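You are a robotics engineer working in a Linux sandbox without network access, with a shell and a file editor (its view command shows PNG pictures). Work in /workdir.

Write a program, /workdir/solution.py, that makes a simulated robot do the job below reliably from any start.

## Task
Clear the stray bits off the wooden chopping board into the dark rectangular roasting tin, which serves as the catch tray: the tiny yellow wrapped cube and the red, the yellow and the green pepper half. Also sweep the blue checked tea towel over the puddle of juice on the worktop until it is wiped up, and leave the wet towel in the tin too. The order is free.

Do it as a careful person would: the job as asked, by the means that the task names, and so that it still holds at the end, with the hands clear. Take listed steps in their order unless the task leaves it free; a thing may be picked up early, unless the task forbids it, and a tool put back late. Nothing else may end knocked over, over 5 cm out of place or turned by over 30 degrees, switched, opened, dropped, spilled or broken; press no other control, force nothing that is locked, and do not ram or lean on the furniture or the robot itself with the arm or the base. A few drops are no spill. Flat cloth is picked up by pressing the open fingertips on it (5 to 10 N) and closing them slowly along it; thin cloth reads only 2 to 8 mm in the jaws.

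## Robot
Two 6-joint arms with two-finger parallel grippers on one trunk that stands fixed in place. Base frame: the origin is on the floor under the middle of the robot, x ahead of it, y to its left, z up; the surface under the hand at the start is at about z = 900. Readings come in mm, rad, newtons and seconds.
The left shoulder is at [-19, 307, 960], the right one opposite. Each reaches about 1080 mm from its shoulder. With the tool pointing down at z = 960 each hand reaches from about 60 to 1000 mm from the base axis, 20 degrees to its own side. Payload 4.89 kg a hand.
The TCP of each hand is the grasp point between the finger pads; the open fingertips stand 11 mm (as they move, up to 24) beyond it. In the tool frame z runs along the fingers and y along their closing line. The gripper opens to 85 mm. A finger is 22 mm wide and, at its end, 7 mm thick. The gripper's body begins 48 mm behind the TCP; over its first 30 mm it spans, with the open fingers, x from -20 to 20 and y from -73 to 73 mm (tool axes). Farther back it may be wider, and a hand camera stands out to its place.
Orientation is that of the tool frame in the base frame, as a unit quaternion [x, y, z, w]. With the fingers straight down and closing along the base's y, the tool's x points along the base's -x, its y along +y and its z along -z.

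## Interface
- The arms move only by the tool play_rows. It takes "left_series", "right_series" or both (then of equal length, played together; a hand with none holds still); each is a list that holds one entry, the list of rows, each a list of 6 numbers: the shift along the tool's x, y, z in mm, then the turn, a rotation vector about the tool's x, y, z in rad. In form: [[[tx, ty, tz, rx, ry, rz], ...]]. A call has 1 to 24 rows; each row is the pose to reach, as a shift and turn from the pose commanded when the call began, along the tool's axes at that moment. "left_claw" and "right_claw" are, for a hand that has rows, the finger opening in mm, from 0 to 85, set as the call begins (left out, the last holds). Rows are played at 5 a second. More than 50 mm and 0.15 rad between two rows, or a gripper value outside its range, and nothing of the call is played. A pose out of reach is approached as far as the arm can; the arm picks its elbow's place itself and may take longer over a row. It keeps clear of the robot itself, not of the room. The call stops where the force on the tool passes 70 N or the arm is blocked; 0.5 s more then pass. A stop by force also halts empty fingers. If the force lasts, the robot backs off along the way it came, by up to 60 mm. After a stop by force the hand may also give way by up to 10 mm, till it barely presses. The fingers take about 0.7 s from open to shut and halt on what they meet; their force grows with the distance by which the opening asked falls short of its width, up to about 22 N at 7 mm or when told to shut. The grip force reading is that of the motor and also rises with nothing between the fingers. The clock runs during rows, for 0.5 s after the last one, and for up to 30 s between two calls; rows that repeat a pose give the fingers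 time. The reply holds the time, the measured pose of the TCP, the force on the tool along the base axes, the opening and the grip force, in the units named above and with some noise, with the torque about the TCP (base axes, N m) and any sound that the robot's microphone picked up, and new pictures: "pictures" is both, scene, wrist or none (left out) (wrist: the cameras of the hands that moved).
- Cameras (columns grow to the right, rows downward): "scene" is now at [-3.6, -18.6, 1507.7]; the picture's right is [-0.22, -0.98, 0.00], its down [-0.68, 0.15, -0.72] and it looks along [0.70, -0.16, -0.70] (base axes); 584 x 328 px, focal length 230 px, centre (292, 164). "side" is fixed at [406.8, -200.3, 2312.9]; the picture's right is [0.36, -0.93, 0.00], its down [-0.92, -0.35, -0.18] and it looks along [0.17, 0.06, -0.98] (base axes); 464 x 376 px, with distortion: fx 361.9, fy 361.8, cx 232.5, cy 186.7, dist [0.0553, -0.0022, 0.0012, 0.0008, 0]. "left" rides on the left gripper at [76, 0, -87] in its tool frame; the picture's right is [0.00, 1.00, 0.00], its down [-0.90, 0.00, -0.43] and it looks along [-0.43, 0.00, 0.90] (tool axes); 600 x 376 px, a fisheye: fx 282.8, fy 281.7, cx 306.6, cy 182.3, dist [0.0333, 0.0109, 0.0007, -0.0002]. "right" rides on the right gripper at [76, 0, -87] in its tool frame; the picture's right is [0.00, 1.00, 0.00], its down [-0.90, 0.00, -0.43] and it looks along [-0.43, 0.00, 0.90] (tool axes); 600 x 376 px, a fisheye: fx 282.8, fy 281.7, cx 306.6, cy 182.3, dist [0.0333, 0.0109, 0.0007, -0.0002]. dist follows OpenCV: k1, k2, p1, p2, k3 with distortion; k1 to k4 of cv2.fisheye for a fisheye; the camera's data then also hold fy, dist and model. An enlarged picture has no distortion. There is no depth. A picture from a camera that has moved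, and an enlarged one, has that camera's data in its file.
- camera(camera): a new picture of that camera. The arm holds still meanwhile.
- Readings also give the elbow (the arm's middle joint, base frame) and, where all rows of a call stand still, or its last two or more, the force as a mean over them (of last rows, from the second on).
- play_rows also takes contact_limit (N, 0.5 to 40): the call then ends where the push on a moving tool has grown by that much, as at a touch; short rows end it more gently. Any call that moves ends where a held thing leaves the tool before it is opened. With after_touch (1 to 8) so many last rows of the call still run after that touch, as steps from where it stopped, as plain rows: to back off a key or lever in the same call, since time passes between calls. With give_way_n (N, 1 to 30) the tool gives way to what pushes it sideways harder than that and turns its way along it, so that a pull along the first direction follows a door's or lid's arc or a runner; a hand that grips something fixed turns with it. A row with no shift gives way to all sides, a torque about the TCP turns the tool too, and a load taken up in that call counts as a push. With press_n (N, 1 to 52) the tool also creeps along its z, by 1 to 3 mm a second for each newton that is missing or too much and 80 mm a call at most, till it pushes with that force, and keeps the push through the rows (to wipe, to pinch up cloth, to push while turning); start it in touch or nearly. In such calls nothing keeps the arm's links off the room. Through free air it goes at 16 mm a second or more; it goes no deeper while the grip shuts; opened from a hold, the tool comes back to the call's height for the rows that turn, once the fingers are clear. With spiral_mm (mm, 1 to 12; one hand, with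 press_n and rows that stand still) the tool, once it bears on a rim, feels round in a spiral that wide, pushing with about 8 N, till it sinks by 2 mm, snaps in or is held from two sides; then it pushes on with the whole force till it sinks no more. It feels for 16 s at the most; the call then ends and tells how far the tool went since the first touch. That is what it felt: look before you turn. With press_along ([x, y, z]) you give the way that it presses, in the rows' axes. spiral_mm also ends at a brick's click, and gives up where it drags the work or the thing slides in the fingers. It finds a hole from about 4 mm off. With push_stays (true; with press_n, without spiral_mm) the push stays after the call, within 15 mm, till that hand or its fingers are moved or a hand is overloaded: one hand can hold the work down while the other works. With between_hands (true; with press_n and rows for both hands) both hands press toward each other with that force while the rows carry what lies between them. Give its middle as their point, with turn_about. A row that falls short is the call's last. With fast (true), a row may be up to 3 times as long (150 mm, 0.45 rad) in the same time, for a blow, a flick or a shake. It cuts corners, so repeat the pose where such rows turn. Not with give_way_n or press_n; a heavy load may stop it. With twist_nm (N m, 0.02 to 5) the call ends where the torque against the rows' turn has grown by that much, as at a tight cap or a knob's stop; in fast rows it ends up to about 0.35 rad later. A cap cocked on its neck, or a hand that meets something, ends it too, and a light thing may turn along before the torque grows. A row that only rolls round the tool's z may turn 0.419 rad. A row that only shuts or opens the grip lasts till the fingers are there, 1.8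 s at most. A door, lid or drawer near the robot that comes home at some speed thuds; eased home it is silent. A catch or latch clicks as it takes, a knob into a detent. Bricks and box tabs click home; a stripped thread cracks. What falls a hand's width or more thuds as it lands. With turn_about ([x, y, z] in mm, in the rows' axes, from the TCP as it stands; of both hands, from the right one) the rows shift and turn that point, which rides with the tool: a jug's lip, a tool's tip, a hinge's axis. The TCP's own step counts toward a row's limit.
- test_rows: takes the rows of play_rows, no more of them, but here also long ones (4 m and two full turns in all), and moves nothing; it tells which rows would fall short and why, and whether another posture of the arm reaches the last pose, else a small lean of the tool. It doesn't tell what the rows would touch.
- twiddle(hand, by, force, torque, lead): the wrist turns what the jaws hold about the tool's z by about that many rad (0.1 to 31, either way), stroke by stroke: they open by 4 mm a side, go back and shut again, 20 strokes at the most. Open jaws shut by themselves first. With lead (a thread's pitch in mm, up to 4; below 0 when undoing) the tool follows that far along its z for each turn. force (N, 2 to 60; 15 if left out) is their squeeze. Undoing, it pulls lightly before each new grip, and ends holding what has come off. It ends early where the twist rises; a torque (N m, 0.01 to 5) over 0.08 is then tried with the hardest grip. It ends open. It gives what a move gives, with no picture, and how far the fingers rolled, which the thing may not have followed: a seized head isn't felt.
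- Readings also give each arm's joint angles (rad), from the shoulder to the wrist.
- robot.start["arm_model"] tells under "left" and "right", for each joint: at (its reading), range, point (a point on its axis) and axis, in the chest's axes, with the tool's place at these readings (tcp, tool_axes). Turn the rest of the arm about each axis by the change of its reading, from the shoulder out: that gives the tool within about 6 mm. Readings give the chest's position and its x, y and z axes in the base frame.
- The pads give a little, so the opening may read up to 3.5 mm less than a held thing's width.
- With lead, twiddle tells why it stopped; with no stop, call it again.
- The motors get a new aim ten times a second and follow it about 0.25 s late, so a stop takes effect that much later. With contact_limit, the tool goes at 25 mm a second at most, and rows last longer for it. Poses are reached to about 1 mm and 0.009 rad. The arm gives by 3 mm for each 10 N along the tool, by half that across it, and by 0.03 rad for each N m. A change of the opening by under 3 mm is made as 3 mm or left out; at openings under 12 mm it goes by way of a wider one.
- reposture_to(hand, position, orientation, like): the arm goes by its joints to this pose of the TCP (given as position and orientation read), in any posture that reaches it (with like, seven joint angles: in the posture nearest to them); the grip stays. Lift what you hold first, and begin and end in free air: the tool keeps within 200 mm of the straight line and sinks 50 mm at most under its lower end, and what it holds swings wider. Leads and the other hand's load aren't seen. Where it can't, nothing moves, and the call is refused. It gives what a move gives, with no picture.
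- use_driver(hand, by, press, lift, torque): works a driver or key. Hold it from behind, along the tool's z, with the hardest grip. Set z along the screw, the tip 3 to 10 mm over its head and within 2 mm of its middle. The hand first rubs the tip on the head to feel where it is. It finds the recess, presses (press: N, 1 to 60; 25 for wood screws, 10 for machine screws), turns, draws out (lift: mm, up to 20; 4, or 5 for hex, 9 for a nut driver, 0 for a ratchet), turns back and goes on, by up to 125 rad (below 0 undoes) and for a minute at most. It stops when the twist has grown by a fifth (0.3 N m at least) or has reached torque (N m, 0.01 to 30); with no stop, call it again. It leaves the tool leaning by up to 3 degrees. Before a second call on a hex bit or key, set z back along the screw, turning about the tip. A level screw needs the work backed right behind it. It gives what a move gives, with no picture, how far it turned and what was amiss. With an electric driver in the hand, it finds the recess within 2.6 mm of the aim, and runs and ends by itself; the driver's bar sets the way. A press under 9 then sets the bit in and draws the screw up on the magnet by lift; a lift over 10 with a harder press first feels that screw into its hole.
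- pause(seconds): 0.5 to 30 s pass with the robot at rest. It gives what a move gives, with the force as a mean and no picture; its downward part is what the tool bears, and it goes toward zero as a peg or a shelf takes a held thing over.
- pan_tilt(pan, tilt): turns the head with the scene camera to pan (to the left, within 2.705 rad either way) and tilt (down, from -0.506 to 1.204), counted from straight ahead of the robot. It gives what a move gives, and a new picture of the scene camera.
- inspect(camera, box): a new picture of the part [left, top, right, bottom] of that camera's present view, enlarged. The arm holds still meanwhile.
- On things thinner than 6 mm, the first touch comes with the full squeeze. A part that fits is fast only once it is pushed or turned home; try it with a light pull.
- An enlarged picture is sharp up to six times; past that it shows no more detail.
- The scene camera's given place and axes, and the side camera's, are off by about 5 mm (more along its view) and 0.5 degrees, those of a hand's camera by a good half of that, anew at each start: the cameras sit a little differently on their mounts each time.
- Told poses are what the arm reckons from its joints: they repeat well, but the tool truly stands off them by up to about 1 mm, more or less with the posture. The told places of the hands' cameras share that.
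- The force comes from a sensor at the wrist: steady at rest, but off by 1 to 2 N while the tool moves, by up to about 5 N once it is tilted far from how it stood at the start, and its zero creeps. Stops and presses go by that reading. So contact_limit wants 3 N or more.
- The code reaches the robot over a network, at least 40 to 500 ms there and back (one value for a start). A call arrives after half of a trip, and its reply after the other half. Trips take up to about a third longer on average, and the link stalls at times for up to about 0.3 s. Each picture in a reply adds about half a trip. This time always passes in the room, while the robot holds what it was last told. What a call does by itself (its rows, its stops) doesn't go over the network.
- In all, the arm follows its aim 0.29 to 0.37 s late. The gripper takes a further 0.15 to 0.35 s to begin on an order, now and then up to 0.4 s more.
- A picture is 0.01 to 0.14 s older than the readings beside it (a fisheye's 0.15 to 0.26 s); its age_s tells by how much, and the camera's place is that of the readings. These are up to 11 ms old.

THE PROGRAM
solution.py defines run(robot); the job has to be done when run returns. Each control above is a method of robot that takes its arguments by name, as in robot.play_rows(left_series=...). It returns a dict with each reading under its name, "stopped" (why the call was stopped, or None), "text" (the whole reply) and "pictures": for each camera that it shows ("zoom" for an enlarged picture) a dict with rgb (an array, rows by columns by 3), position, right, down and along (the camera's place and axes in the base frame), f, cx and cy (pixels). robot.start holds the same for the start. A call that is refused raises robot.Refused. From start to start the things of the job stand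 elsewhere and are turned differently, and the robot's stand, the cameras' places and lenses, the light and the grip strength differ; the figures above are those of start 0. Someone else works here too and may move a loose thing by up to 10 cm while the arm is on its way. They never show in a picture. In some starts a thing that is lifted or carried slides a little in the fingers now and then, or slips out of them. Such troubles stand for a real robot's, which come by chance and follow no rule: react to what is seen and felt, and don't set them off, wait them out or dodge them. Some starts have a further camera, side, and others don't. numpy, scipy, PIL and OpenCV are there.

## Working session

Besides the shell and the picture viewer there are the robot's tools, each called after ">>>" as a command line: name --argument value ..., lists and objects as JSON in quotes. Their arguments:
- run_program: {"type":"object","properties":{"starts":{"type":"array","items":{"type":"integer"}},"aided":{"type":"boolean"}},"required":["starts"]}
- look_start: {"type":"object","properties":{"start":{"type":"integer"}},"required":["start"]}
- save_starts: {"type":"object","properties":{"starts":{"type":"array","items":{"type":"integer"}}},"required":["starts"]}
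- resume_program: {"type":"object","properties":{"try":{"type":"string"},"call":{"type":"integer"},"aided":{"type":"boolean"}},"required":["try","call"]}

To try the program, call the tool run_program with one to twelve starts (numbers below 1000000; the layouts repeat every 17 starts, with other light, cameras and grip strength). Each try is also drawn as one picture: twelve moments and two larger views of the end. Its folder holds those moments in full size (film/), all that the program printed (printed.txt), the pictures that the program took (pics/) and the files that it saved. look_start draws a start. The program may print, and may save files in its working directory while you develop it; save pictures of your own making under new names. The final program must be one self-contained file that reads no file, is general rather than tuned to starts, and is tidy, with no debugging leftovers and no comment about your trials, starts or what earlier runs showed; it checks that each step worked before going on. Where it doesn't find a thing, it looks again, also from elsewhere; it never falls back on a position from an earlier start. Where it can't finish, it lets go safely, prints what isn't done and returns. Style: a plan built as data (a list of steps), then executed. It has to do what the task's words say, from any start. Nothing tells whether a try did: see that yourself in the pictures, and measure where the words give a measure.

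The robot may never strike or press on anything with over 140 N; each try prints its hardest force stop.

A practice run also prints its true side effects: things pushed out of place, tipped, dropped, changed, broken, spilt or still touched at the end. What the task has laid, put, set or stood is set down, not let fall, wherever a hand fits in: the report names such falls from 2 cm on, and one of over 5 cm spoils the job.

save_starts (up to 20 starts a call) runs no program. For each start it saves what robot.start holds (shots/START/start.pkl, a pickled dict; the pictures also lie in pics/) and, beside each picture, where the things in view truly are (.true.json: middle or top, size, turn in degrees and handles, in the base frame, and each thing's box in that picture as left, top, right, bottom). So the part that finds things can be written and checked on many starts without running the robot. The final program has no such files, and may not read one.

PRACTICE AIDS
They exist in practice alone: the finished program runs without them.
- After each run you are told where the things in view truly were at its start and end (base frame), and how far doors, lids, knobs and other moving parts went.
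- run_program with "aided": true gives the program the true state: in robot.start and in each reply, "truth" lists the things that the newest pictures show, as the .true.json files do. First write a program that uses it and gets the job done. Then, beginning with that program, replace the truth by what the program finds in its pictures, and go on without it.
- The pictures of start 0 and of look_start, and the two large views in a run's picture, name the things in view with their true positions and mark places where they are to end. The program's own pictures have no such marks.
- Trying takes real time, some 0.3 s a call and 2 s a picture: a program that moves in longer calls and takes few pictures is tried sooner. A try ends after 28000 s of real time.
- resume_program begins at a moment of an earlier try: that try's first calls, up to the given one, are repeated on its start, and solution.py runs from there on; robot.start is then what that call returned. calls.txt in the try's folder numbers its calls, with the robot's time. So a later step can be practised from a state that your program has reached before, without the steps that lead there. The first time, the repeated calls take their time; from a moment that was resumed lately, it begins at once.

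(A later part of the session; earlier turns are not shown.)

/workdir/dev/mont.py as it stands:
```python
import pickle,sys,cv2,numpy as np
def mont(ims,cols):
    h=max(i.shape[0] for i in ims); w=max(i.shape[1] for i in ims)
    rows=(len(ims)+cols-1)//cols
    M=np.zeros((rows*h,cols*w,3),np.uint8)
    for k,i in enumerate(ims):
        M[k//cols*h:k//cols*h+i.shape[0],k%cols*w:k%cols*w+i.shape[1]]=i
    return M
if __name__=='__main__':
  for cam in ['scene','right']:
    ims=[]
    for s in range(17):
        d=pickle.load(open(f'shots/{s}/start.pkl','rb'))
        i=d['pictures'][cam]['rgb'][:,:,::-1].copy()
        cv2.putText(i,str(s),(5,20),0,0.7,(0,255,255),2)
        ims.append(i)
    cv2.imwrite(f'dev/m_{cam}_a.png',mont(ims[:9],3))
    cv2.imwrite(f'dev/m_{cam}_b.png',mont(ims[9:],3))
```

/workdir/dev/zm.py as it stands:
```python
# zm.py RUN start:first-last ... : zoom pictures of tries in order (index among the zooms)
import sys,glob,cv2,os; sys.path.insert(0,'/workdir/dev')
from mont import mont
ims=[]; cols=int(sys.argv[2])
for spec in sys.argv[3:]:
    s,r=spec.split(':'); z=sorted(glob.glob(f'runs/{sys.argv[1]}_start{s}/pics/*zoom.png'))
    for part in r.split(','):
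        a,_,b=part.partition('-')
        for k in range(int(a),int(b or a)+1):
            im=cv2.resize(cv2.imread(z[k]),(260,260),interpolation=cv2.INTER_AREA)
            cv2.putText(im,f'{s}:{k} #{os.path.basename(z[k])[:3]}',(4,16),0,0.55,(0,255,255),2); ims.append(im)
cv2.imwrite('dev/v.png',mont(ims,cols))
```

View /workdir/dev/v.png

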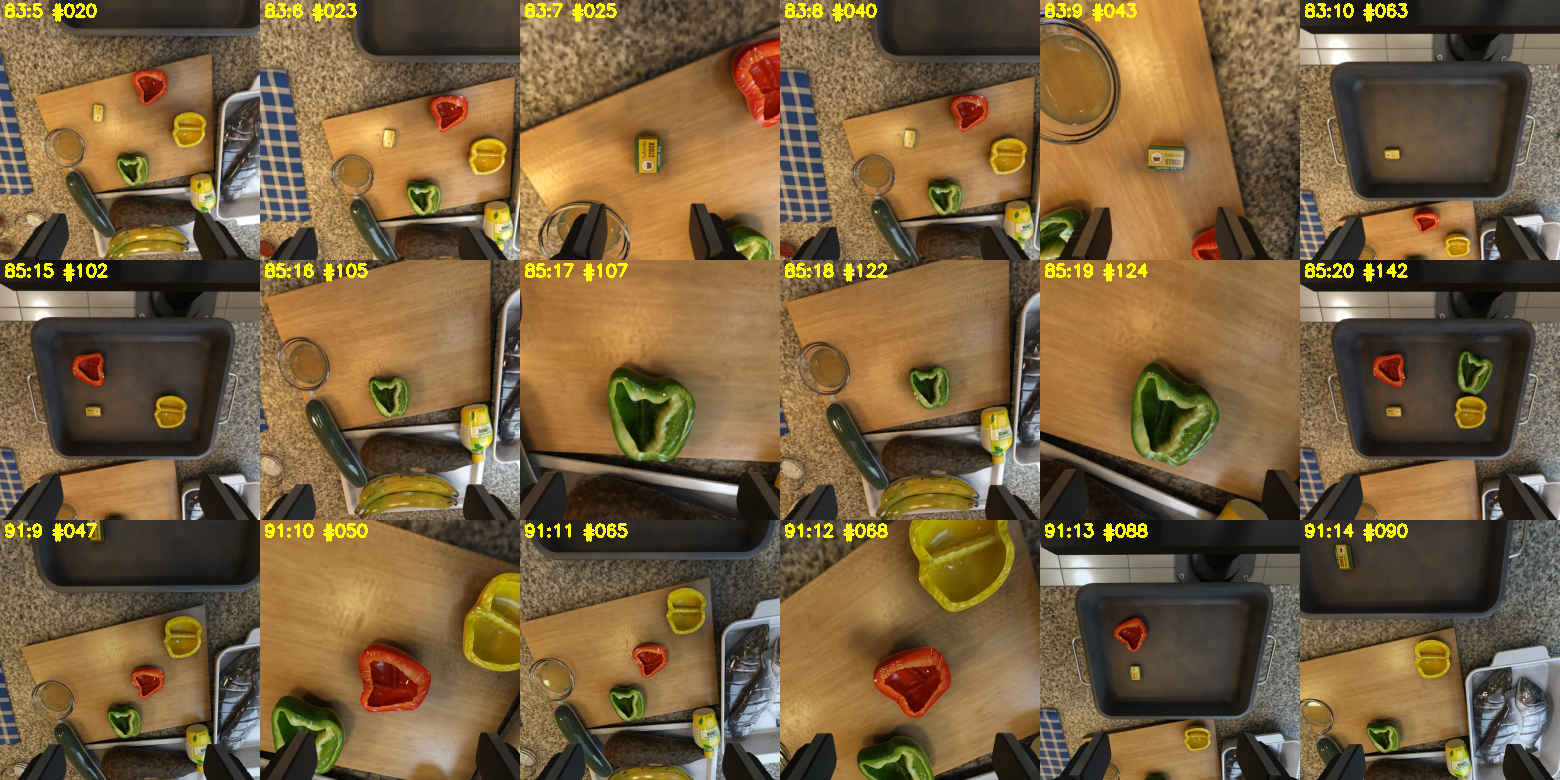

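>>> run_program --starts '[92,93,94,95,96,97,98,99,100,101,102,103]'

```text
start 92: the program ran to its end; ended at 353 s after 137 calls; force stops 0; side effects: none; picture: runs/028_start92/film.png
truly, at the start (base frame, mm): green pepper half middle [767.0, -295.0, 936.0], turned -148.0 degrees; roasting tin middle [390.0, -250.0, 932.0], turned -90.0 degrees; red pepper half middle [627.0, -335.0, 934.0], turned -122.0 degrees; yellow pepper half middle [651.0, -200.0, 933.0], turned 116.0 degrees; stock cube middle [636.0, -458.0, 923.0], turned -168.0 degrees; tea towel middle [690.0, -682.0, 903.0], its own corners [[853.0, -802.0, 901.0], [851.0, -797.0, 903.0], [844.0, -798.0, 904.0], [840.0, -797.0, 906.0]], 26% lying open; oil bowl middle [717.0, -444.0, 937.0], turned -90.0 degrees; spring onion middle [380.0, 148.0, 904.0], turned -90.0 degrees; spring onion middle [452.0, 197.0, 904.0], turned -90.0 degrees; chopping board middle [698.0, -300.0, 909.0], turned -78.0 degrees; spring onion middle [425.0, 264.0, 905.0], turned -90.0 degrees
truly, at the end (base frame, mm): green pepper half middle [340.0, -168.0, 922.0], turned -171.0 degrees; roasting tin middle [390.0, -250.0, 932.0], turned -90.0 degrees; red pepper half middle [339.0, -336.0, 920.0], turned -111.0 degrees; yellow pepper half middle [427.0, -166.0, 919.0], turned 65.0 degrees; stock cube middle [444.0, -344.0, 909.0], turned 175.0 degrees; tea towel middle [385.0, -249.0, 935.0], its own corners [[420.0, -186.0, 905.0], [415.0, -188.0, 906.0], [418.0, -191.0, 908.0], [438.0, -138.0, 935.0]], 11% lying open; spring onion middle [425.0, 264.0, 905.0], turned -90.0 degrees; teaspoon middle [410.0, 450.0, 907.0], turned -82.0 degrees; spring onion middle [452.0, 197.0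, 904.0], turned -90.0 degrees; spring onion middle [380.0, 148.0, 904.0], turned -90.0 degrees; pastry brush middle [490.0, 470.0, 906.0], turned -75.0 degrees
truly, parts that move: kitchen scale tare button slides from 0 (shut) to 2 (open) mm: -0 at the start, -0 to -0 on the way, -0 at the end; right middle cupboard door turns from 0 (shut) to 108 (open) degrees: 0 at the start, 0 to 0 on the way, 0 at the end; top pan unit pan drawer slides from 0 (shut) to 475 (open) mm: 0 at the start, 0 to 0 on the way, 0 at the end
The job is done.

start 93: the program ran to its end; ended at 374 s after 155 calls; force stops 0; side effects: none; picture: runs/028_start93/film.png
truly, at the start (base frame, mm): green pepper half middle [817.0, -395.0, 936.0], turned -148.0 degrees; roasting tin middle [436.0, -349.0, 932.0], turned -90.0 degrees; red pepper half middle [690.0, -431.0, 934.0], turned -149.0 degrees; yellow pepper half middle [776.0, -284.0, 933.0], turned 176.0 degrees; stock cube middle [665.0, -343.0, 923.0], turned -127.0 degrees; tea towel middle [740.0, -782.0, 903.0], its own corners [[903.0, -902.0, 901.0], [901.0, -897.0, 903.0], [894.0, -898.0, 904.0], [890.0, -897.0, 906.0]], 26% lying open; spring onion middle [430.0, 48.0, 904.0], turned -90.0 degrees; spring onion middle [502.0, 97.0, 904.0], turned -90.0 degrees; spring onion middle [475.0, 164.0, 905.0], turned -90.0 degrees; sea bream middle [775.0, -60.0, 919.0]; teaspoon middle [460.0, 350.0, 907.0], turned -82.0 degrees; sea bream middle [762.0, -152.0, 920.0]; baking dish middle [795.0, -104.0, 931.0], turned -82.0 degrees; pastry brush middle [540.0, 370.0, 906.0], turned -75.0 degrees
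truly, at the end (base frame, mm): green pepper half middle [388.0, -267.0, 922.0], turned -172.0 degrees; roasting tin middle [436.0, -349.0, 932.0], turned -90.0 degrees; red pepper half middle [381.0, -435.0, 920.0], turned -112.0 degrees; yellow pepper half middle [473.0, -267.0, 919.0], turned -93.0 degrees; stock cube middle [475.0, -439.0, 909.0], turned -180.0 degrees; tea towel middle [434.0, -359.0, 936.0], its own corners [[551.0, -428.0, 905.0], [440.0, -322.0, 905.0], [447.0, -326.0, 907.0], [477.0, -311.0, 913.0]], 12% lying open; teaspoon middle [460.0, 350.0, 907.0], turned -82.0 degrees; pastry brush middle [540.0, 370.0, 906.0], turned -75.0 degrees; spring onion middle [475.0, 164.0, 905.0], turned -90.0 degrees
truly, parts that move: kitchen scale tare button slides from 0 (shut) to 2 (open) mm: -0 at the start, -0 to -0 on the way, -0 at the end; right middle cupboard door turns from 0 (shut) to 108 (open) degrees: 0 at the start, 0 to 0 on the way, 0 at the end; top pan unit pan drawer slides from 0 (shut) to 475 (open) mm: 0 at the start, 0 to 0 on the way, 0 at the end
The red pepper half was not caught by the fingers.
The job is done.

start 94: the program ran to its end; ended at 342 s after 152 calls; force stops 0; side effects: none; picture: runs/028_start94/film.png
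truly, at the start (base frame, mm): green pepper half middle [767.0, -295.0, 936.0], turned -148.0 degrees; roasting tin middle [390.0, -250.0, 932.0], turned -90.0 degrees; red pepper half middle [609.0, -315.0, 934.0], turned -171.0 degrees; yellow pepper half middle [681.0, -179.0, 933.0], turned -90.0 degrees; stock cube middle [677.0, -244.0, 923.0], turned -1.0 degrees; tea towel middle [690.0, -682.0, 903.0], its own corners [[853.0, -802.0, 901.0], [851.0, -797.0, 903.0], [844.0, -798.0, 904.0], [840.0, -797.0, 906.0]], 26% lying open; spring onion middle [380.0, 148.0, 904.0], turned -90.0 degrees; spring onion middle [452.0, 197.0, 904.0], turned -90.0 degrees; spring onion middle [425.0, 264.0, 905.0], turned -90.0 degrees; oil bowl middle [717.0, -444.0, 937.0], turned -90.0 degrees; chopping board middle [698.0, -300.0, 909.0], turned -78.0 degrees
truly, at the end (base frame, mm): green pepper half middle [340.0, -167.0, 922.0], turned -169.0 degrees; roasting tin middle [390.0, -250.0, 932.0], turned -90.0 degrees; red pepper half middle [337.0, -341.0, 920.0], turned -171.0 degrees; yellow pepper half middle [434.0, -167.0, 919.0], turned -88.0 degrees; stock cube middle [430.0, -341.0, 909.0], turned -91.0 degrees; tea towel middle [391.0, -247.0, 932.0], its own corners [[411.0, -167.0, 905.0], [408.0, -171.0, 906.0], [426.0, -155.0, 912.0], [427.0, -164.0, 910.0]], 11% lying open; spring onion middle [425.0, 264.0, 905.0], turned -90.0 degrees; teaspoon middle [410.0, 450.0, 907.0], turned -82.0 degrees; spring onion middle [452.0, 197.0, 904.0], turned -90.0 degrees; spring onion middle [380.0, 148.0, 904.0], turned -90.0 degrees; pastry brush middle [490.0, 470.0, 906.0], turned -75.0 degrees
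truly, parts that move: kitchen scale tare button slides from 0 (shut) to 2 (open) mm: -0 at the start, -0 to -0 on the way, -0 at the end; right middle cupboard door turns from 0 (shut) to 108 (open) degrees: 0 at the start, 0 to 0 on the way, 0 at the end; top pan unit pan drawer slides from 0 (shut) to 475 (open) mm: 0 at the start, 0 to 0 on the way, 0 at the end
The yellow pepper half was not caught by the fingers.
The job is done.

start 95: the program ran to its end; ended at 323 s after 136 calls; force stops 0; side effects: none; picture: runs/028_start95/film.png
truly, at the start (base frame, mm): green pepper half middle [767.0, -245.0, 936.0], turned -148.0 degrees; roasting tin middle [369.0, -293.0, 932.0], turned -89.0 degrees; red pepper half middle [626.0, -223.0, 934.0], turned -46.0 degrees; yellow pepper half middle [681.0, -129.0, 933.0], turned -90.0 degrees; stock cube middle [620.0, -358.0, 923.0], turned -131.0 degrees; tea towel middle [690.0, -632.0, 903.0], its own corners [[853.0, -752.0, 901.0], [851.0, -747.0, 903.0], [844.0, -748.0, 904.0], [840.0, -747.0, 906.0]], 26% lying open; spring onion middle [380.0, 198.0, 904.0], turned -90.0 degrees; spring onion middle [452.0, 247.0, 904.0], turned -90.0 degrees; oil bowl middle [717.0, -394.0, 937.0], turned -90.0 degrees; chopping board middle [698.0, -250.0, 909.0], turned -78.0 degrees; spring onion middle [425.0, 314.0, 905.0], turned -90.0 degrees
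truly, at the end (base frame, mm): green pepper half middle [316.0, -212.0, 922.0], turned -169.0 degrees; roasting tin middle [369.0, -293.0, 932.0], turned -89.0 degrees; red pepper half middle [319.0, -379.0, 920.0], turned -111.0 degrees; yellow pepper half middle [408.0, -207.0, 919.0], turned -89.0 degrees; stock cube middle [416.0, -393.0, 909.0], turned 175.0 degrees; tea towel middle [372.0, -299.0, 935.0], its own corners [[340.0, -223.0, 905.0], [375.0, -237.0, 923.0], [371.0, -240.0, 928.0], [395.0, -229.0, 918.0]], 13% lying open; spring onion middle [425.0, 314.0, 905.0], turned -90.0 degrees; spring onion middle [452.0, 247.0, 904.0], turned -90.0 degrees; spring onion middle [380.0, 198.0, 904.0], turned -90.0 degrees; teaspoon middle [410.0, 500.0, 907.0], turned -82.0 degrees
truly, parts that move: kitchen scale tare button slides from 0 (shut) to 2 (open) mm: -0 at the start, -0 to -0 on the way, -0 at the end; right middle cupboard door turns from 0 (shut) to 108 (open) degrees: 0 at the start, 0 to 0 on the way, 0 at the end; top pan unit pan drawer slides from 0 (shut) to 475 (open) mm: 0 at the start, 0 to 0 on the way, 0 at the end
The job is done.

start 96: the program ran to its end; ended at 354 s after 149 calls; force stops 0; side effects: none; picture: runs/028_start96/film.png
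truly, at the start (base frame, mm): green pepper half middle [767.0, -295.0, 936.0], turned -148.0 degrees; roasting tin middle [374.0, -229.0, 932.0], turned -86.0 degrees; red pepper half middle [640.0, -333.0, 934.0], turned -10.0 degrees; yellow pepper half middle [681.0, -179.0, 933.0], turned -90.0 degrees; stock cube middle [630.0, -410.0, 923.0], turned -90.0 degrees; tea towel middle [690.0, -682.0, 903.0], its own corners [[853.0, -802.0, 901.0], [851.0, -797.0, 903.0], [844.0, -798.0, 904.0], [840.0, -797.0, 906.0]], 26% lying open; spring onion middle [380.0, 148.0, 904.0], turned -90.0 degrees; spring onion middle [452.0, 197.0, 904.0], turned -90.0 degrees; spring onion middle [425.0, 264.0, 905.0], turned -90.0 degrees
truly, at the end (base frame, mm): green pepper half middle [318.0, -151.0, 922.0], turned -164.0 degrees; roasting tin middle [374.0, -229.0, 932.0], turned -86.0 degrees; red pepper half middle [334.0, -328.0, 920.0], turned 71.0 degrees; yellow pepper half middle [402.0, -145.0, 919.0], turned -89.0 degrees; stock cube middle [420.0, -320.0, 909.0], turned 5.0 degrees; tea towel middle [369.0, -244.0, 934.0], its own corners [[492.0, -286.0, 905.0], [394.0, -132.0, 922.0], [402.0, -134.0, 930.0], [415.0, -145.0, 943.0]], 12% lying open; spring onion middle [425.0, 264.0, 905.0], turned -90.0 degrees; teaspoon middle [410.0, 450.0, 907.0], turned -82.0 degrees; spring onion middle [452.0, 197.0, 904.0], turned -90.0 degrees; spring onion middle [380.0, 148.0, 904.0], turned -90.0 degrees; pastry brush middle [490.0, 470.0, 906.0], turned -75.0 degrees
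truly, parts that move: kitchen scale tare button slides from 0 (shut) to 2 (open) mm: -0 at the start, -0 to -0 on the way, -0 at the end; right middle cupboard door turns from 0 (shut) to 108 (open) degrees: 0 at the start, 0 to 0 on the way, 0 at the end; top pan unit pan drawer slides from 0 (shut) to 475 (open) mm: 0 at the start, 0 to 0 on the way, 0 at the end
The red pepper half slipped out of the fingers.
The job is done.

start 97: the program ran to its end; ended at 324 s after 149 calls; force stops 0; side effects: none; picture: runs/028_start97/film.png
truly, at the start (base frame, mm): green pepper half middle [767.0, -295.0, 936.0], turned -148.0 degrees; roasting tin middle [390.0, -250.0, 932.0], turned -90.0 degrees; red pepper half middle [614.0, -265.0, 934.0], turned -90.0 degrees; yellow pepper half middle [703.0, -186.0, 933.0], turned -88.0 degrees; stock cube middle [669.0, -339.0, 923.0], turned -27.0 degrees; tea towel middle [690.0, -682.0, 903.0], its own corners [[853.0, -802.0, 901.0], [851.0, -797.0, 903.0], [844.0, -798.0, 904.0], [839.0, -798.0, 906.0]], 26% lying open; spring onion middle [380.0, 148.0, 904.0], turned -90.0 degrees; spring onion middle [452.0, 197.0, 904.0], turned -90.0 degrees; spring onion middle [425.0, 264.0, 905.0], turned -90.0 degrees; sea bream middle [725.0, 40.0, 919.0]; sea bream middle [712.0, -52.0, 920.0]; baking dish middle [745.0, -4.0, 931.0], turned -82.0 degrees; oil bowl middle [717.0, -444.0, 937.0], turned -90.0 degrees; chopping board middle [698.0, -300.0, 909.0], turned -78.0 degrees; top sea bream middle [787.0, -24.0, 928.0]; lemon juice bottle middle [841.0, -124.0, 946.0], turned -79.0 degrees
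truly, at the end (base frame, mm): green pepper half middle [340.0, -169.0, 922.0], turned -168.0 degrees; roasting tin middle [390.0, -250.0, 932.0], turned -90.0 degrees; red pepper half middle [334.0, -345.0, 920.0], turned -68.0 degrees; yellow pepper half middle [423.0, -168.0, 919.0], turned -92.0 degrees; stock cube middle [438.0, -344.0, 909.0], turned -1.0 degrees; tea towel middle [388.0, -252.0, 936.0], its own corners [[471.0, -202.0, 931.0], [456.0, -205.0, 926.0], [452.0, -207.0, 920.0], [455.0, -206.0, 928.0]], 11% lying open; spring onion middle [425.0, 264.0, 905.0], turned -90.0 degrees; teaspoon middle [410.0, 450.0, 907.0], turned -82.0 degrees; spring onion middle [452.0, 197.0, 904.0], turned -90.0 degrees; spring onion middle [380.0, 148.0, 904.0], turned -90.0 degrees; pastry brush middle [490.0, 470.0, 906.0], turned -75.0 degrees
truly, parts that move: kitchen scale tare button slides from 0 (shut) to 2 (open) mm: -0 at the start, -0 to -0 on the way, -0 at the end; right middle cupboard door turns from 0 (shut) to 108 (open) degrees: 0 at the start, 0 to 0 on the way, 0 at the end; top pan unit pan drawer slides from 0 (shut) to 475 (open) mm: 0 at the start, 0 to 0 on the way, 0 at the end
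The red pepper half slipped out of the fingers.
The job is done.

start 98: the program ran to its end; ended at 303 s after 140 calls; force stops 0; side effects: stock cube broken; picture: runs/028_start98/film.png
truly, at the start (base frame, mm): green pepper half middle [817.0, -395.0, 936.0], turned -148.0 degrees; roasting tin middle [413.0, -293.0, 932.0], turned 87.0 degrees; red pepper half middle [687.0, -377.0, 934.0], turned -96.0 degrees; yellow pepper half middle [752.0, -281.0, 933.0], turned 91.0 degrees; stock cube middle [658.0, -467.0, 923.0], turned -22.0 degrees; tea towel middle [740.0, -782.0, 903.0], its own corners [[903.0, -902.0, 901.0], [901.0, -897.0, 903.0], [894.0, -898.0, 904.0], [890.0, -897.0, 906.0]], 26% lying open; spring onion middle [430.0, 48.0, 904.0], turned -90.0 degrees; spring onion middle [502.0, 97.0, 904.0], turned -90.0 degrees; spring onion middle [475.0, 164.0, 905.0], turned -90.0 degrees
truly, at the end (base frame, mm): green pepper half middle [370.0, -209.0, 922.0], turned -174.0 degrees; roasting tin middle [413.0, -293.0, 932.0], turned 87.0 degrees; red pepper half middle [356.0, -376.0, 920.0], turned -116.0 degrees; yellow pepper half middle [460.0, -214.0, 919.0], turned -6.0 degrees; stock cube middle [447.0, -385.0, 909.0], turned -3.0 degrees; tea towel middle [411.0, -306.0, 936.0], its own corners [[524.0, -345.0, 905.0], [468.0, -272.0, 906.0], [463.0, -251.0, 906.0], [455.0, -244.0, 908.0]], 11% lying open; teaspoon middle [460.0, 350.0, 907.0], turned -82.0 degrees; pastry brush middle [540.0, 370.0, 906.0], turned -75.0 degrees; spring onion middle [475.0, 164.0, 905.0], turned -90.0 degrees
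truly, parts that move: kitchen scale tare button slides from 0 (shut) to 2 (open) mm: -0 at the start, -0 to -0 on the way, -0 at the end; right middle cupboard door turns from 0 (shut) to 108 (open) degrees: 0 at the start, 0 to 0 on the way, 0 at the end; top pan unit pan drawer slides from 0 (shut) to 475 (open) mm: 0 at the start, 0 to 0 on the way, 0 at the end
The job is done.

start 99: the program ran to its end; ended at 315 s after 153 calls; force stops 0; side effects: none; picture: runs/028_start99/film.png
truly, at the start (base frame, mm): green pepper half middle [772.0, -252.0, 936.0], turned 87.0 degrees; roasting tin middle [390.0, -250.0, 932.0], turned -90.0 degrees; red pepper half middle [590.0, -206.0, 934.0], turned 170.0 degrees; yellow pepper half middle [679.0, -233.0, 933.0], turned -5.0 degrees; stock cube middle [632.0, -477.0, 923.0], turned 53.0 degrees; tea towel middle [690.0, -682.0, 903.0], its own corners [[853.0, -802.0, 901.0], [851.0, -797.0, 903.0], [844.0, -798.0, 904.0], [839.0, -798.0, 906.0]], 26% lying open; spring onion middle [380.0, 148.0, 904.0], turned -90.0 degrees; spring onion middle [452.0, 197.0, 904.0], turned -90.0 degrees; spring onion middle [425.0, 264.0, 905.0], turned -90.0 degrees; oil bowl middle [717.0, -444.0, 937.0], turned -90.0 degrees; sea bream middle [712.0, -52.0, 920.0]; sea bream middle [725.0, 40.0, 919.0]
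truly, at the end (base frame, mm): green pepper half middle [342.0, -164.0, 922.0], turned 114.0 degrees; roasting tin middle [390.0, -250.0, 932.0], turned -90.0 degrees; red pepper half middle [333.0, -340.0, 920.0], turned 174.0 degrees; yellow pepper half middle [426.0, -167.0, 919.0], turned -5.0 degrees; stock cube middle [429.0, -339.0, 909.0], turned 1.0 degrees; tea towel middle [383.0, -256.0, 935.0], its own corners [[504.0, -271.0, 905.0], [420.0, -201.0, 922.0], [417.0, -199.0, 922.0], [428.0, -175.0, 910.0]], 13% lying open; spring onion middle [425.0, 264.0, 905.0], turned -90.0 degrees; teaspoon middle [410.0, 450.0, 907.0], turned -82.0 degrees; spring onion middle [452.0, 197.0, 904.0], turned -90.0 degrees; spring onion middle [380.0, 148.0, 904.0], turned -90.0 degrees; pastry brush middle [490.0, 470.0, 906.0], turned -75.0 degrees
truly, parts that move: kitchen scale tare button slides from 0 (shut) to 2 (open) mm: -0 at the start, -0 to -0 on the way, -0 at the end; right middle cupboard door turns from 0 (shut) to 108 (open) degrees: 0 at the start, 0 to 0 on the way, 0 at the end; top pan unit pan drawer slides from 0 (shut) to 475 (open) mm: 0 at the start, 0 to 0 on the way, 0 at the end
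The red pepper half slipped out of the fingers.
The job is done.

start 100: the program ran to its end; ended at 335 s after 137 calls; force stops 0; side effects: none; picture: runs/028_start100/film.png
truly, at the start (base frame, mm): green pepper half middle [767.0, -295.0, 936.0], turned -148.0 degrees; roasting tin middle [390.0, -250.0, 932.0], turned -90.0 degrees; red pepper half middle [601.0, -264.0, 934.0], turned 93.0 degrees; yellow pepper half middle [681.0, -179.0, 933.0], turned -90.0 degrees; stock cube middle [648.0, -372.0, 923.0], turned 171.0 degrees; tea towel middle [690.0, -682.0, 903.0], its own corners [[853.0, -802.0, 901.0], [851.0, -797.0, 903.0], [844.0, -798.0, 904.0], [840.0, -797.0, 906.0]], 26% lying open; spring onion middle [380.0, 148.0, 904.0], turned -90.0 degrees; spring onion middle [452.0, 197.0, 904.0], turned -90.0 degrees; spring onion middle [425.0, 264.0, 905.0], turned -90.0 degrees; chopping board middle [698.0, -300.0, 909.0], turned -78.0 degrees; oil bowl middle [717.0, -444.0, 937.0], turned -90.0 degrees
truly, at the end (base frame, mm): green pepper half middle [341.0, -167.0, 922.0], turned -168.0 degrees; roasting tin middle [390.0, -250.0, 932.0], turned -90.0 degrees; red pepper half middle [346.0, -344.0, 920.0], turned 68.0 degrees; yellow pepper half middle [423.0, -166.0, 919.0], turned -94.0 degrees; stock cube middle [438.0, -344.0, 909.0], turned 178.0 degrees; tea towel middle [378.0, -251.0, 931.0], its own corners [[388.0, -95.0, 925.0], [387.0, -105.0, 928.0], [396.0, -108.0, 931.0], [404.0, -106.0, 933.0]], 13% lying open; spring onion middle [425.0, 264.0, 905.0], turned -90.0 degrees; teaspoon middle [410.0, 450.0, 907.0], turned -82.0 degrees; spring onion middle [452.0, 197.0, 904.0], turned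 -90.0 degrees; spring onion middle [380.0, 148.0, 904.0], turned -90.0 degrees; pastry brush middle [490.0, 470.0, 906.0], turned -75.0 degrees
truly, parts that move: kitchen scale tare button slides from 0 (shut) to 2 (open) mm: -0 at the start, -0 to -0 on the way, -0 at the end; right middle cupboard door turns from 0 (shut) to 108 (open) degrees: 0 at the start, 0 to 0 on the way, 0 at the end; top pan unit pan drawer slides from 0 (shut) to 475 (open) mm: 0 at the start, 0 to 0 on the way, 0 at the end
The job is done.

start 101: the program ran to its end; ended at 316 s after 141 calls; force stops 0; side effects: none; picture: runs/028_start101/film.png
truly, at the start (base frame, mm): green pepper half middle [817.0, -295.0, 936.0], turned -148.0 degrees; roasting tin middle [436.0, -250.0, 932.0], turned -90.0 degrees; red pepper half middle [665.0, -300.0, 934.0], turned -57.0 degrees; yellow pepper half middle [649.0, -190.0, 933.0], turned 82.0 degrees; stock cube middle [686.0, -479.0, 923.0], turned -5.0 degrees; tea towel middle [740.0, -682.0, 903.0], its own corners [[903.0, -802.0, 901.0], [901.0, -797.0, 903.0], [894.0, -798.0, 904.0], [889.0, -798.0, 906.0]], 26% lying open; spring onion middle [430.0, 148.0, 904.0], turned -90.0 degrees; spring onion middle [502.0, 197.0, 904.0], turned -90.0 degrees; spring onion middle [475.0, 264.0, 905.0], turned -90.0 degrees
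truly, at the end (base frame, mm): green pepper half middle [383.0, -169.0, 922.0], turned -169.0 degrees; roasting tin middle [436.0, -250.0, 932.0], turned -90.0 degrees; red pepper half middle [379.0, -335.0, 920.0], turned -121.0 degrees; yellow pepper half middle [477.0, -169.0, 919.0], turned 87.0 degrees; stock cube middle [472.0, -341.0, 909.0], turned 0.0 degrees; tea towel middle [429.0, -258.0, 935.0], its own corners [[549.0, -303.0, 905.0], [472.0, -151.0, 916.0], [472.0, -158.0, 920.0], [484.0, -160.0, 922.0]], 11% lying open; spring onion middle [475.0, 264.0, 905.0], turned -90.0 degrees; teaspoon middle [460.0, 450.0, 907.0], turned -82.0 degrees; spring onion middle [502.0, 197.0, 904.0], turned -90.0 degrees; spring onion middle [430.0, 148.0, 904.0], turned -90.0 degrees; pastry brush middle [540.0, 470.0, 906.0], turned -75.0 degrees
truly, parts that move: kitchen scale tare button slides from 0 (shut) to 2 (open) mm: -0 at the start, -0 to -0 on the way, -0 at the end; right middle cupboard door turns from 0 (shut) to 108 (open) degrees: 0 at the start, 0 to 0 on the way, 0 at the end; top pan unit pan drawer slides from 0 (shut) to 475 (open) mm: 0 at the start, 0 to 0 on the way, 0 at the end
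The job is done.

start 102: the program ran to its end; ended at 288 s after 138 calls; force stops 0; side effects: none; picture: runs/028_start102/film.png
truly, at the start (base frame, mm): green pepper half middle [767.0, -295.0, 936.0], turned -148.0 degrees; roasting tin middle [390.0, -250.0, 932.0], turned -90.0 degrees; red pepper half middle [636.0, -342.0, 934.0], turned -148.0 degrees; yellow pepper half middle [681.0, -179.0, 933.0], turned -90.0 degrees; stock cube middle [610.0, -200.0, 923.0], turned -80.0 degrees; tea towel middle [690.0, -682.0, 903.0], its own corners [[853.0, -802.0, 901.0], [851.0, -797.0, 903.0], [844.0, -798.0, 904.0], [839.0, -798.0, 906.0]], 26% lying open; spring onion middle [380.0, 148.0, 904.0], turned -90.0 degrees; spring onion middle [452.0, 197.0, 904.0], turned -90.0 degrees; oil bowl middle [717.0, -444.0, 937.0], turned -90.0 degrees; spring onion middle [425.0, 264.0, 905.0], turned -90.0 degrees; chopping board middle [698.0, -300.0, 909.0], turned -78.0 degrees
truly, at the end (base frame, mm): green pepper half middle [340.0, -170.0, 922.0], turned -171.0 degrees; roasting tin middle [390.0, -250.0, 932.0], turned -90.0 degrees; red pepper half middle [334.0, -337.0, 920.0], turned -112.0 degrees; yellow pepper half middle [423.0, -169.0, 919.0], turned -93.0 degrees; stock cube middle [432.0, -341.0, 909.0], turned -91.0 degrees; tea towel middle [375.0, -265.0, 933.0], its own corners [[400.0, -176.0, 905.0], [408.0, -187.0, 905.0], [425.0, -164.0, 925.0], [428.0, -170.0, 944.0]], 11% lying open; spring onion middle [425.0, 264.0, 905.0], turned -90.0 degrees; teaspoon middle [410.0, 450.0, 907.0], turned -82.0 degrees; spring onion middle [452.0, 197.0, 904.0], turned -90.0 degrees; spring onion middle [380.0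, 148.0, 904.0], turned -90.0 degrees; pastry brush middle [490.0, 470.0, 906.0], turned -75.0 degrees
truly, parts that move: kitchen scale tare button slides from 0 (shut) to 2 (open) mm: -0 at the start, -0 to -0 on the way, -0 at the end; right middle cupboard door turns from 0 (shut) to 108 (open) degrees: 0 at the start, 0 to 0 on the way, 0 at the end; top pan unit pan drawer slides from 0 (shut) to 475 (open) mm: 0 at the start, 0 to 0 on the way, 0 at the end
The job is done.

start 103: the program ran to its end; ended at 363 s after 153 calls; force stops 0; side effects: none; picture: runs/028_start103/film.png
truly, at the start (base frame, mm): green pepper half middle [776.0, -237.0, 936.0], turned 97.0 degrees; roasting tin middle [390.0, -250.0, 932.0], turned -90.0 degrees; red pepper half middle [680.0, -310.0, 934.0], turned -97.0 degrees; yellow pepper half middle [681.0, -179.0, 933.0], turned -90.0 degrees; stock cube middle [612.0, -167.0, 923.0], turned -97.0 degrees; tea towel middle [690.0, -682.0, 903.0], its own corners [[853.0, -802.0, 901.0], [851.0, -797.0, 903.0], [844.0, -798.0, 904.0], [839.0, -798.0, 906.0]], 26% lying open; oil bowl middle [717.0, -444.0, 937.0], turned -90.0 degrees; chopping board middle [698.0, -300.0, 909.0], turned -78.0 degrees; spring onion middle [380.0, 148.0, 904.0], turned -90.0 degrees; spring onion middle [452.0, 197.0, 904.0], turned -90.0 degrees; spring onion middle [425.0, 264.0, 905.0], turned -90.0 degrees; wrapped cucumber middle [876.0, -409.0, 937.0], turned -158.0 degrees; yam middle [896.0, -230.0, 943.0], turned -95.0 degrees; sea bream middle [712.0, -52.0, 920.0]; lemon juice bottle middle [841.0, -124.0, 946.0], turned -79.0 degrees
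truly, at the end (base frame, mm): green pepper half middle [337.0, -162.0, 922.0], turned 106.0 degrees; roasting tin middle [390.0, -250.0, 932.0], turned -90.0 degrees; red pepper half middle [337.0, -340.0, 920.0], turned -171.0 degrees; yellow pepper half middle [430.0, -165.0, 919.0], turned -87.0 degrees; stock cube middle [438.0, -342.0, 909.0], turned -93.0 degrees; tea towel middle [388.0, -250.0, 934.0], its own corners [[354.0, -196.0, 905.0], [394.0, -180.0, 939.0], [402.0, -195.0, 937.0], [416.0, -199.0, 931.0]], 12% lying open; spring onion middle [425.0, 264.0, 905.0], turned -90.0 degrees; teaspoon middle [410.0, 450.0, 907.0], turned -82.0 degrees; spring onion middle [452.0, 197.0, 904.0], turned -90.0 degrees; spring onion middle [380.0, 148.0, 904.0], turned -90.0 degrees; pastry brush middle [490.0, 470.0, 906.0], turned -75.0 degrees
truly, parts that move: kitchen scale tare button slides from 0 (shut) to 2 (open) mm: -0 at the start, -0 to -0 on the way, -0 at the end; right middle cupboard door turns from 0 (shut) to 108 (open) degrees: 0 at the start, 0 to 0 on the way, 0 at the end; top pan unit pan drawer slides from 0 (shut) to 475 (open) mm: 0 at the start, 0 to 0 on the way, 0 at the end
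The red pepper half slipped out of the fingers.
The job is done.
```

```bash
cd /workdir
sed -n 15,48p runs/028_start98/calls.txt | tr '\n' ';'; echo; sed -n 15,45p runs/026_start81/calls.txt | tr '\n' ';'; echo; sed -n 100,141p runs/028_start98/calls.txt | tr '\n' ';'; ls runs/028_start98/pics/*zoom.png | wc -l; python dev/zm.py 028 6 98:5-22
```

```text
15 27.0 s camera;16 30.9 s play_rows;17 30.9 s inspect;18 33.9 s play_rows;19 33.9 s inspect;20 36.9 s play_rows;21 37.0 s inspect;22 38.2 s play_rows;23 43.2 s play_rows;24 44.5 s play_rows;25 45.9 s play_rows;26 47.0 s play_rows;27 48.6 s play_rows;28 50.5 s play_rows;29 51.4 s play_rows;30 52.7 s play_rows;31 55.0 s play_rows;32 58.3 s play_rows;33 58.4 s camera;34 64.6 s play_rows;35 66.6 s play_rows;36 68.9 s play_rows;37 71.8 s play_rows;38 71.9 s inspect;39 75.6 s play_rows;40 75.6 s inspect;41 78.6 s play_rows;42 78.7 s inspect;43 80.0 s play_rows;44 85.1 s play_rows;45 86.2 s play_rows;46 87.3 s play_rows;47 88.7 s play_rows;48 90.2 s play_rows;
15 28.3 s inspect;16 30.2 s pan_tilt;17 30.3 s camera;18 34.2 s play_rows;19 34.2 s inspect;20 37.2 s play_rows;21 37.2 s inspect;22 40.1 s play_rows;23 40.2 s inspect;24 41.4 s play_rows;25 46.3 s play_rows;26 47.4 s play_rows;27 48.7 s play_rows;28 49.9 s play_rows;29 51.4 s play_rows;30 52.9 s play_rows;31 54.0 s play_rows;32 56.2 s play_rows;33 59.3 s play_rows;34 59.3 s camera;35 65.6 s play_rows;36 67.3 s play_rows;37 69.6 s play_rows;38 72.5 s play_rows;39 72.5 s inspect;40 76.2 s play_rows;41 76.3 s inspect;42 79.3 s play_rows;43 79.3 s inspect;44 80.6 s play_rows;45 85.6 s play_rows;
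100 201.5 s inspect;101 205.4 s play_rows;102 205.5 s inspect;103 210.1 s play_rows;104 210.2 s inspect;105 212.4 s play_rows;106 212.5 s inspect;107 215.3 s play_rows;108 215.4 s camera;109 222.4 s play_rows;110 223.9 s play_rows;111 226.7 s play_rows;112 228.6 s play_rows;113 230.9 s play_rows;114 234.3 s play_rows;115 237.1 s play_rows;116 239.0 s play_rows;117 239.1 s camera;118 243.7 s play_rows;119 246.6 s play_rows;120 249.5 s play_rows;121 252.5 s play_rows;122 255.4 s play_rows;123 258.3 s play_rows;124 261.2 s play_rows;125 265.8 s play_rows;126 271.3 s play_rows;127 272.8 s play_rows;128 272.9 s inspect;129 277.1 s play_rows;130 277.2 s camera;131 281.1 s play_rows;132 285.3 s play_rows;133 287.2 s play_rows;134 289.3 s play_rows;135 291.4 s play_rows;136 295.4 s play_rows;137 295.4 s inspect;138 299.9 s play_rows;139 300.0 s inspect;140 303.4 s play_rows;27
```

View /workdir/dev/v.png

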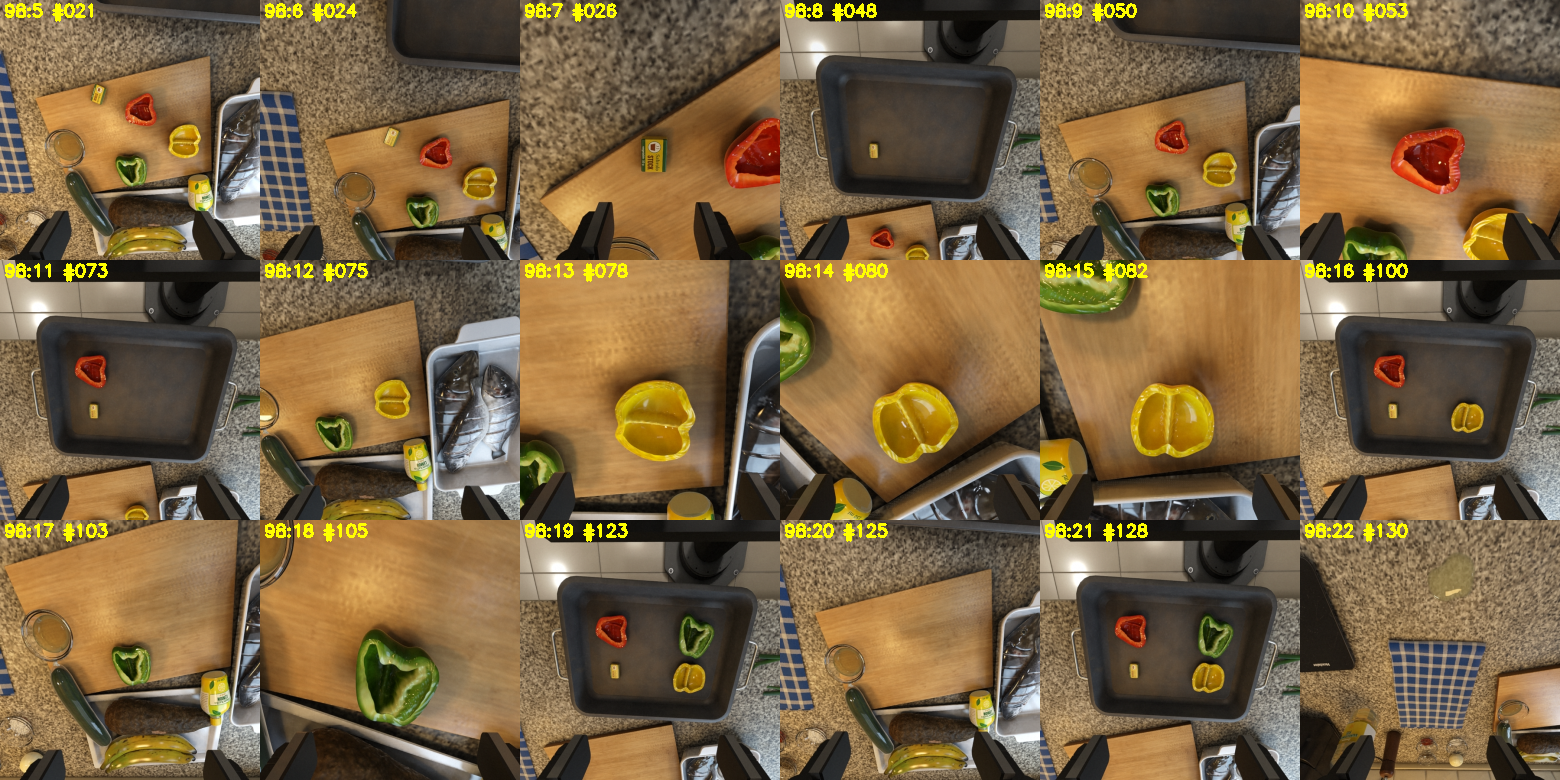

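View /workdir/runs/028_start98/film.png

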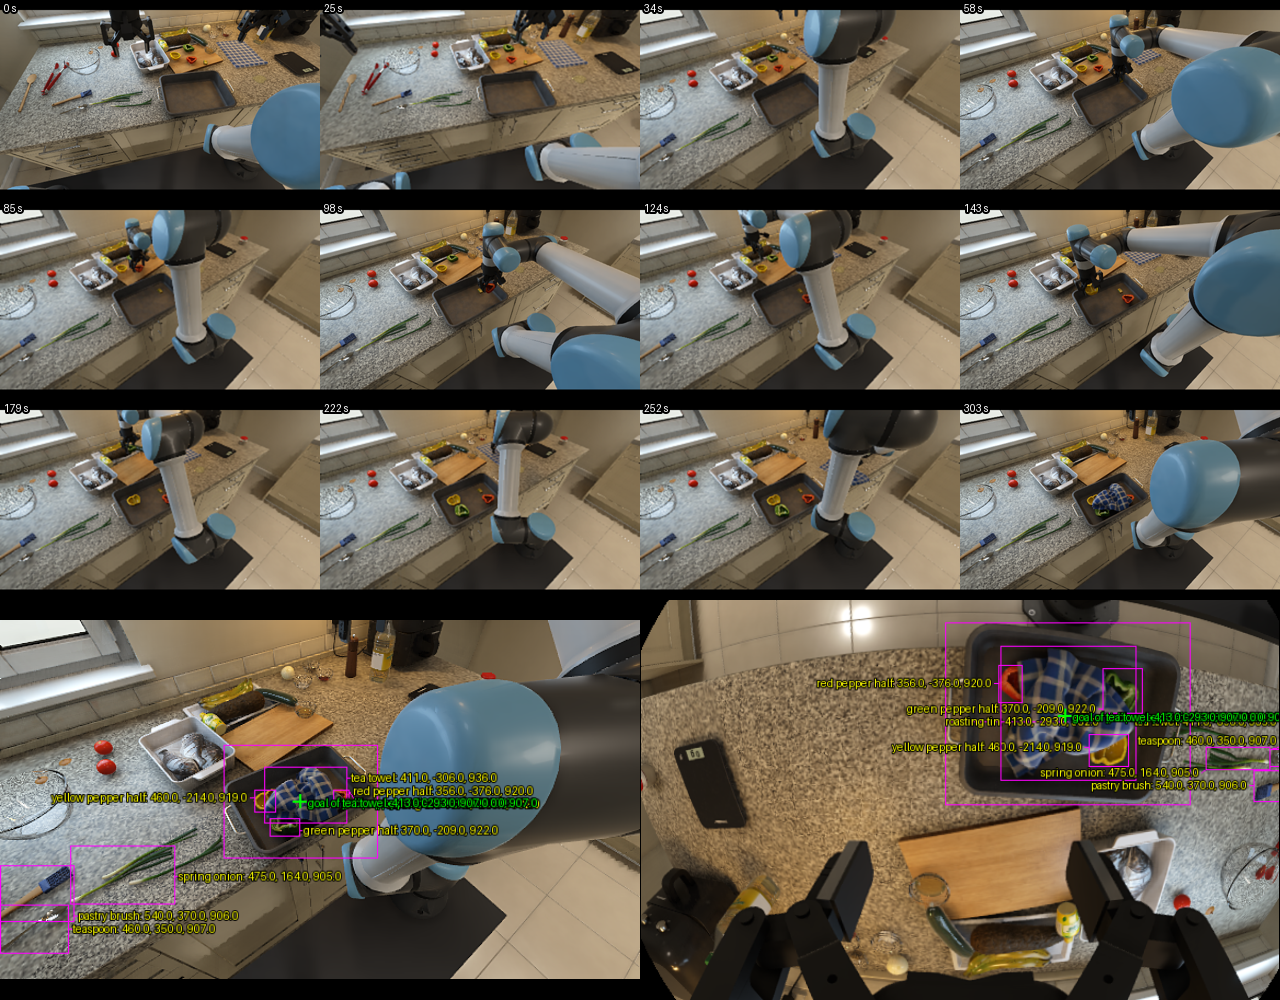

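```bash
cd /workdir && cat > dev/peek.py <<'E'
def run(robot):
    r = robot.start
    print({k: r[k] for k in ("t", "right_position", "right_opening", "right_grasp_force", "right_contact_force")}, r.get("stopped"))
E
cp dev/peek.py solution.py; grep -h " op " runs/027_start80/trace.txt | sed -n 10,26p | cut -c1-190
```

```text
20 t 42.7 [670.8, -338.9, 1251.0] yaw 0 q1 -0.087 F [-0.3, 0.1, 0.3] op 85.1 g 0.0 {'claw': 85.0}  
22 t 46.4 [670.1, -339.5, 1046.3] yaw -26 q1 -0.087 F [0.0, 0.2, 0.4] op 46.0 g 0.2 {'claw': 46.3}  
24 t 48.3 [668.9, -338.9, 1031.5] yaw -27 q1 -0.089 F [-0.5, 0.0, 0.5] op 46.0 g 0.0 {'claw': 46.4}  
25 t 53.5 [670.7, -338.6, 945.2] yaw -27 q1 -0.086 F [-0.3, 0.5, 0.3] op 46.0 g 0.0 {'contact': 4}  
26 t 55.0 [670.6, -338.6, 945.2] yaw -27 q1 -0.086 F [-0.3, 0.5, 0.4] op 40.1 g 0.1 {'claw': 40.2}  
27 t 56.4 [670.6, -338.6, 945.2] yaw -27 q1 -0.086 F [-0.4, 0.3, 0.5] op 34.0 g 0.1 {'claw': 34.0}  
28 t 57.9 [670.6, -338.6, 945.2] yaw -27 q1 -0.086 F [-0.4, 0.5, 0.3] op 27.9 g 0.0 {'claw': 27.8}  
29 t 59.7 [670.6, -338.6, 945.2] yaw -27 q1 -0.086 F [-0.3, 0.6, 0.4] op 25.3 g 0.1 {'claw': 24.7}  
30 t 61.4 [670.6, -338.6, 945.2] yaw -27 q1 -0.086 F [-0.1, 0.5, 0.6] op 23.2 g 4.4 {'claw': 21.6}  
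31 t 63.3 [670.6, -338.6, 945.3] yaw -27 q1 -0.086 F [-0.2, 0.3, 0.7] op 22.8 g 11.2 {'claw': 18.5}  
32 t 66.0 [669.9, -338.7, 1020.8] yaw -27 q1 -0.087 F [-0.4, 0.1, -0.1] op 22.8 g 11.6   
33 t 69.3 [429.6, -339.2, 1020.2] yaw 1 q1 -0.15 F [0.1, -0.4, 0.0] op 22.8 g 11.1   
35 t 76.5 [429.3, -339.4, 931.3] yaw 1 q1 -0.145 F [-0.5, 0.5, 0.9] op 22.8 g 11.3 {'contact': 4} stopped in row 16 (right hand): TOUCH 
36 t 78.5 [429.3, -339.5, 931.3] yaw 1 q1 -0.145 F [-0.7, 0.3, 0.4] op 39.1 g 0.1 {'claw': 38.8}  
37 t 81.0 [428.8, -339.1, 1021.3] yaw 1 q1 -0.145 F [-0.2, 0.1, -0.3] op 39.1 g 0.0   
38 t 84.2 [383.5, -254.2, 1250.1] yaw 0 q1 0.098 F [-0.3, -0.2, -0.4] op 85.1 g 0.1 {'claw': 85.0}  
40 t 88.3 [619.0, -264.7, 1251.6] yaw 0 q1 0.038 F [-0.5, 0.1, 0.7] op 85.1 g 0.0 {'claw': 85.0}  
```

>>> resume_program --try "028_start98" --call 29

```text
start 98: the program ran to its end; ended at 51 s after 0 calls; force stops 0; side effects: stock cube broken; stock cube is still touched; picture: runs/029_start98/film.png
truly, at the start (base frame, mm): green pepper half middle [817.0, -395.0, 936.0], turned -148.0 degrees; roasting tin middle [413.0, -293.0, 932.0], turned 87.0 degrees; red pepper half middle [687.0, -377.0, 934.0], turned -96.0 degrees; yellow pepper half middle [752.0, -281.0, 933.0], turned 91.0 degrees; stock cube middle [658.0, -467.0, 923.0], turned -22.0 degrees; tea towel middle [740.0, -782.0, 903.0], its own corners [[903.0, -902.0, 901.0], [901.0, -897.0, 903.0], [894.0, -898.0, 904.0], [890.0, -897.0, 906.0]], 26% lying open; spring onion middle [430.0, 48.0, 904.0], turned -90.0 degrees; spring onion middle [502.0, 97.0, 904.0], turned -90.0 degrees; spring onion middle [475.0, 164.0, 905.0], turned -90.0 degrees
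truly, at the end (base frame, mm): green pepper half middle [817.0, -395.0, 936.0], turned -148.0 degrees; roasting tin middle [413.0, -293.0, 932.0], turned 87.0 degrees; red pepper half middle [687.0, -377.0, 934.0], turned -96.0 degrees; yellow pepper half middle [752.0, -281.0, 933.0], turned 91.0 degrees; stock cube middle [658.0, -467.0, 924.0], turned -21.0 degrees; tea towel middle [740.0, -782.0, 903.0], its own corners [[903.0, -902.0, 901.0], [901.0, -897.0, 903.0], [894.0, -898.0, 904.0], [890.0, -897.0, 906.0]], 26% lying open; chopping board middle [748.0, -400.0, 909.0], turned -78.0 degrees; oil bowl middle [767.0, -544.0, 937.0], turned -90.0 degrees; wrapped cucumber middle [926.0, -509.0, 937.0], turned -158.0 degrees; yam middle [946.0, -330.0, 943.0], turned -95.0 degrees; lemon juice bottle middle [891.0, -224.0, 946.0], turned -79.0 degrees; sea bream middle [762.0, -152.0, 920.0]; serving platter middle [1001.0, -346.0, 910.0], turned -85.0 degrees; bottle cap middle [942.0, -213.0, 951.0], turned -79.0 degrees; plantain middle [1036.0, -358.0, 937.0], turned -85.0 degrees; top sea bream middle [837.0, -124.0, 928.0]
truly, parts that move: kitchen scale tare button slides from 0 (shut) to 2 (open) mm: -0 at the start, -0 to -0 on the way, -0 at the end
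{'t': 51.4, 'right_position': [658.3, -467.3, 945.2], 'right_opening': 20.1, 'right_grasp_force': 3.4, 'right_contact_force': [-0.4, 0.0, 0.2]} None
```

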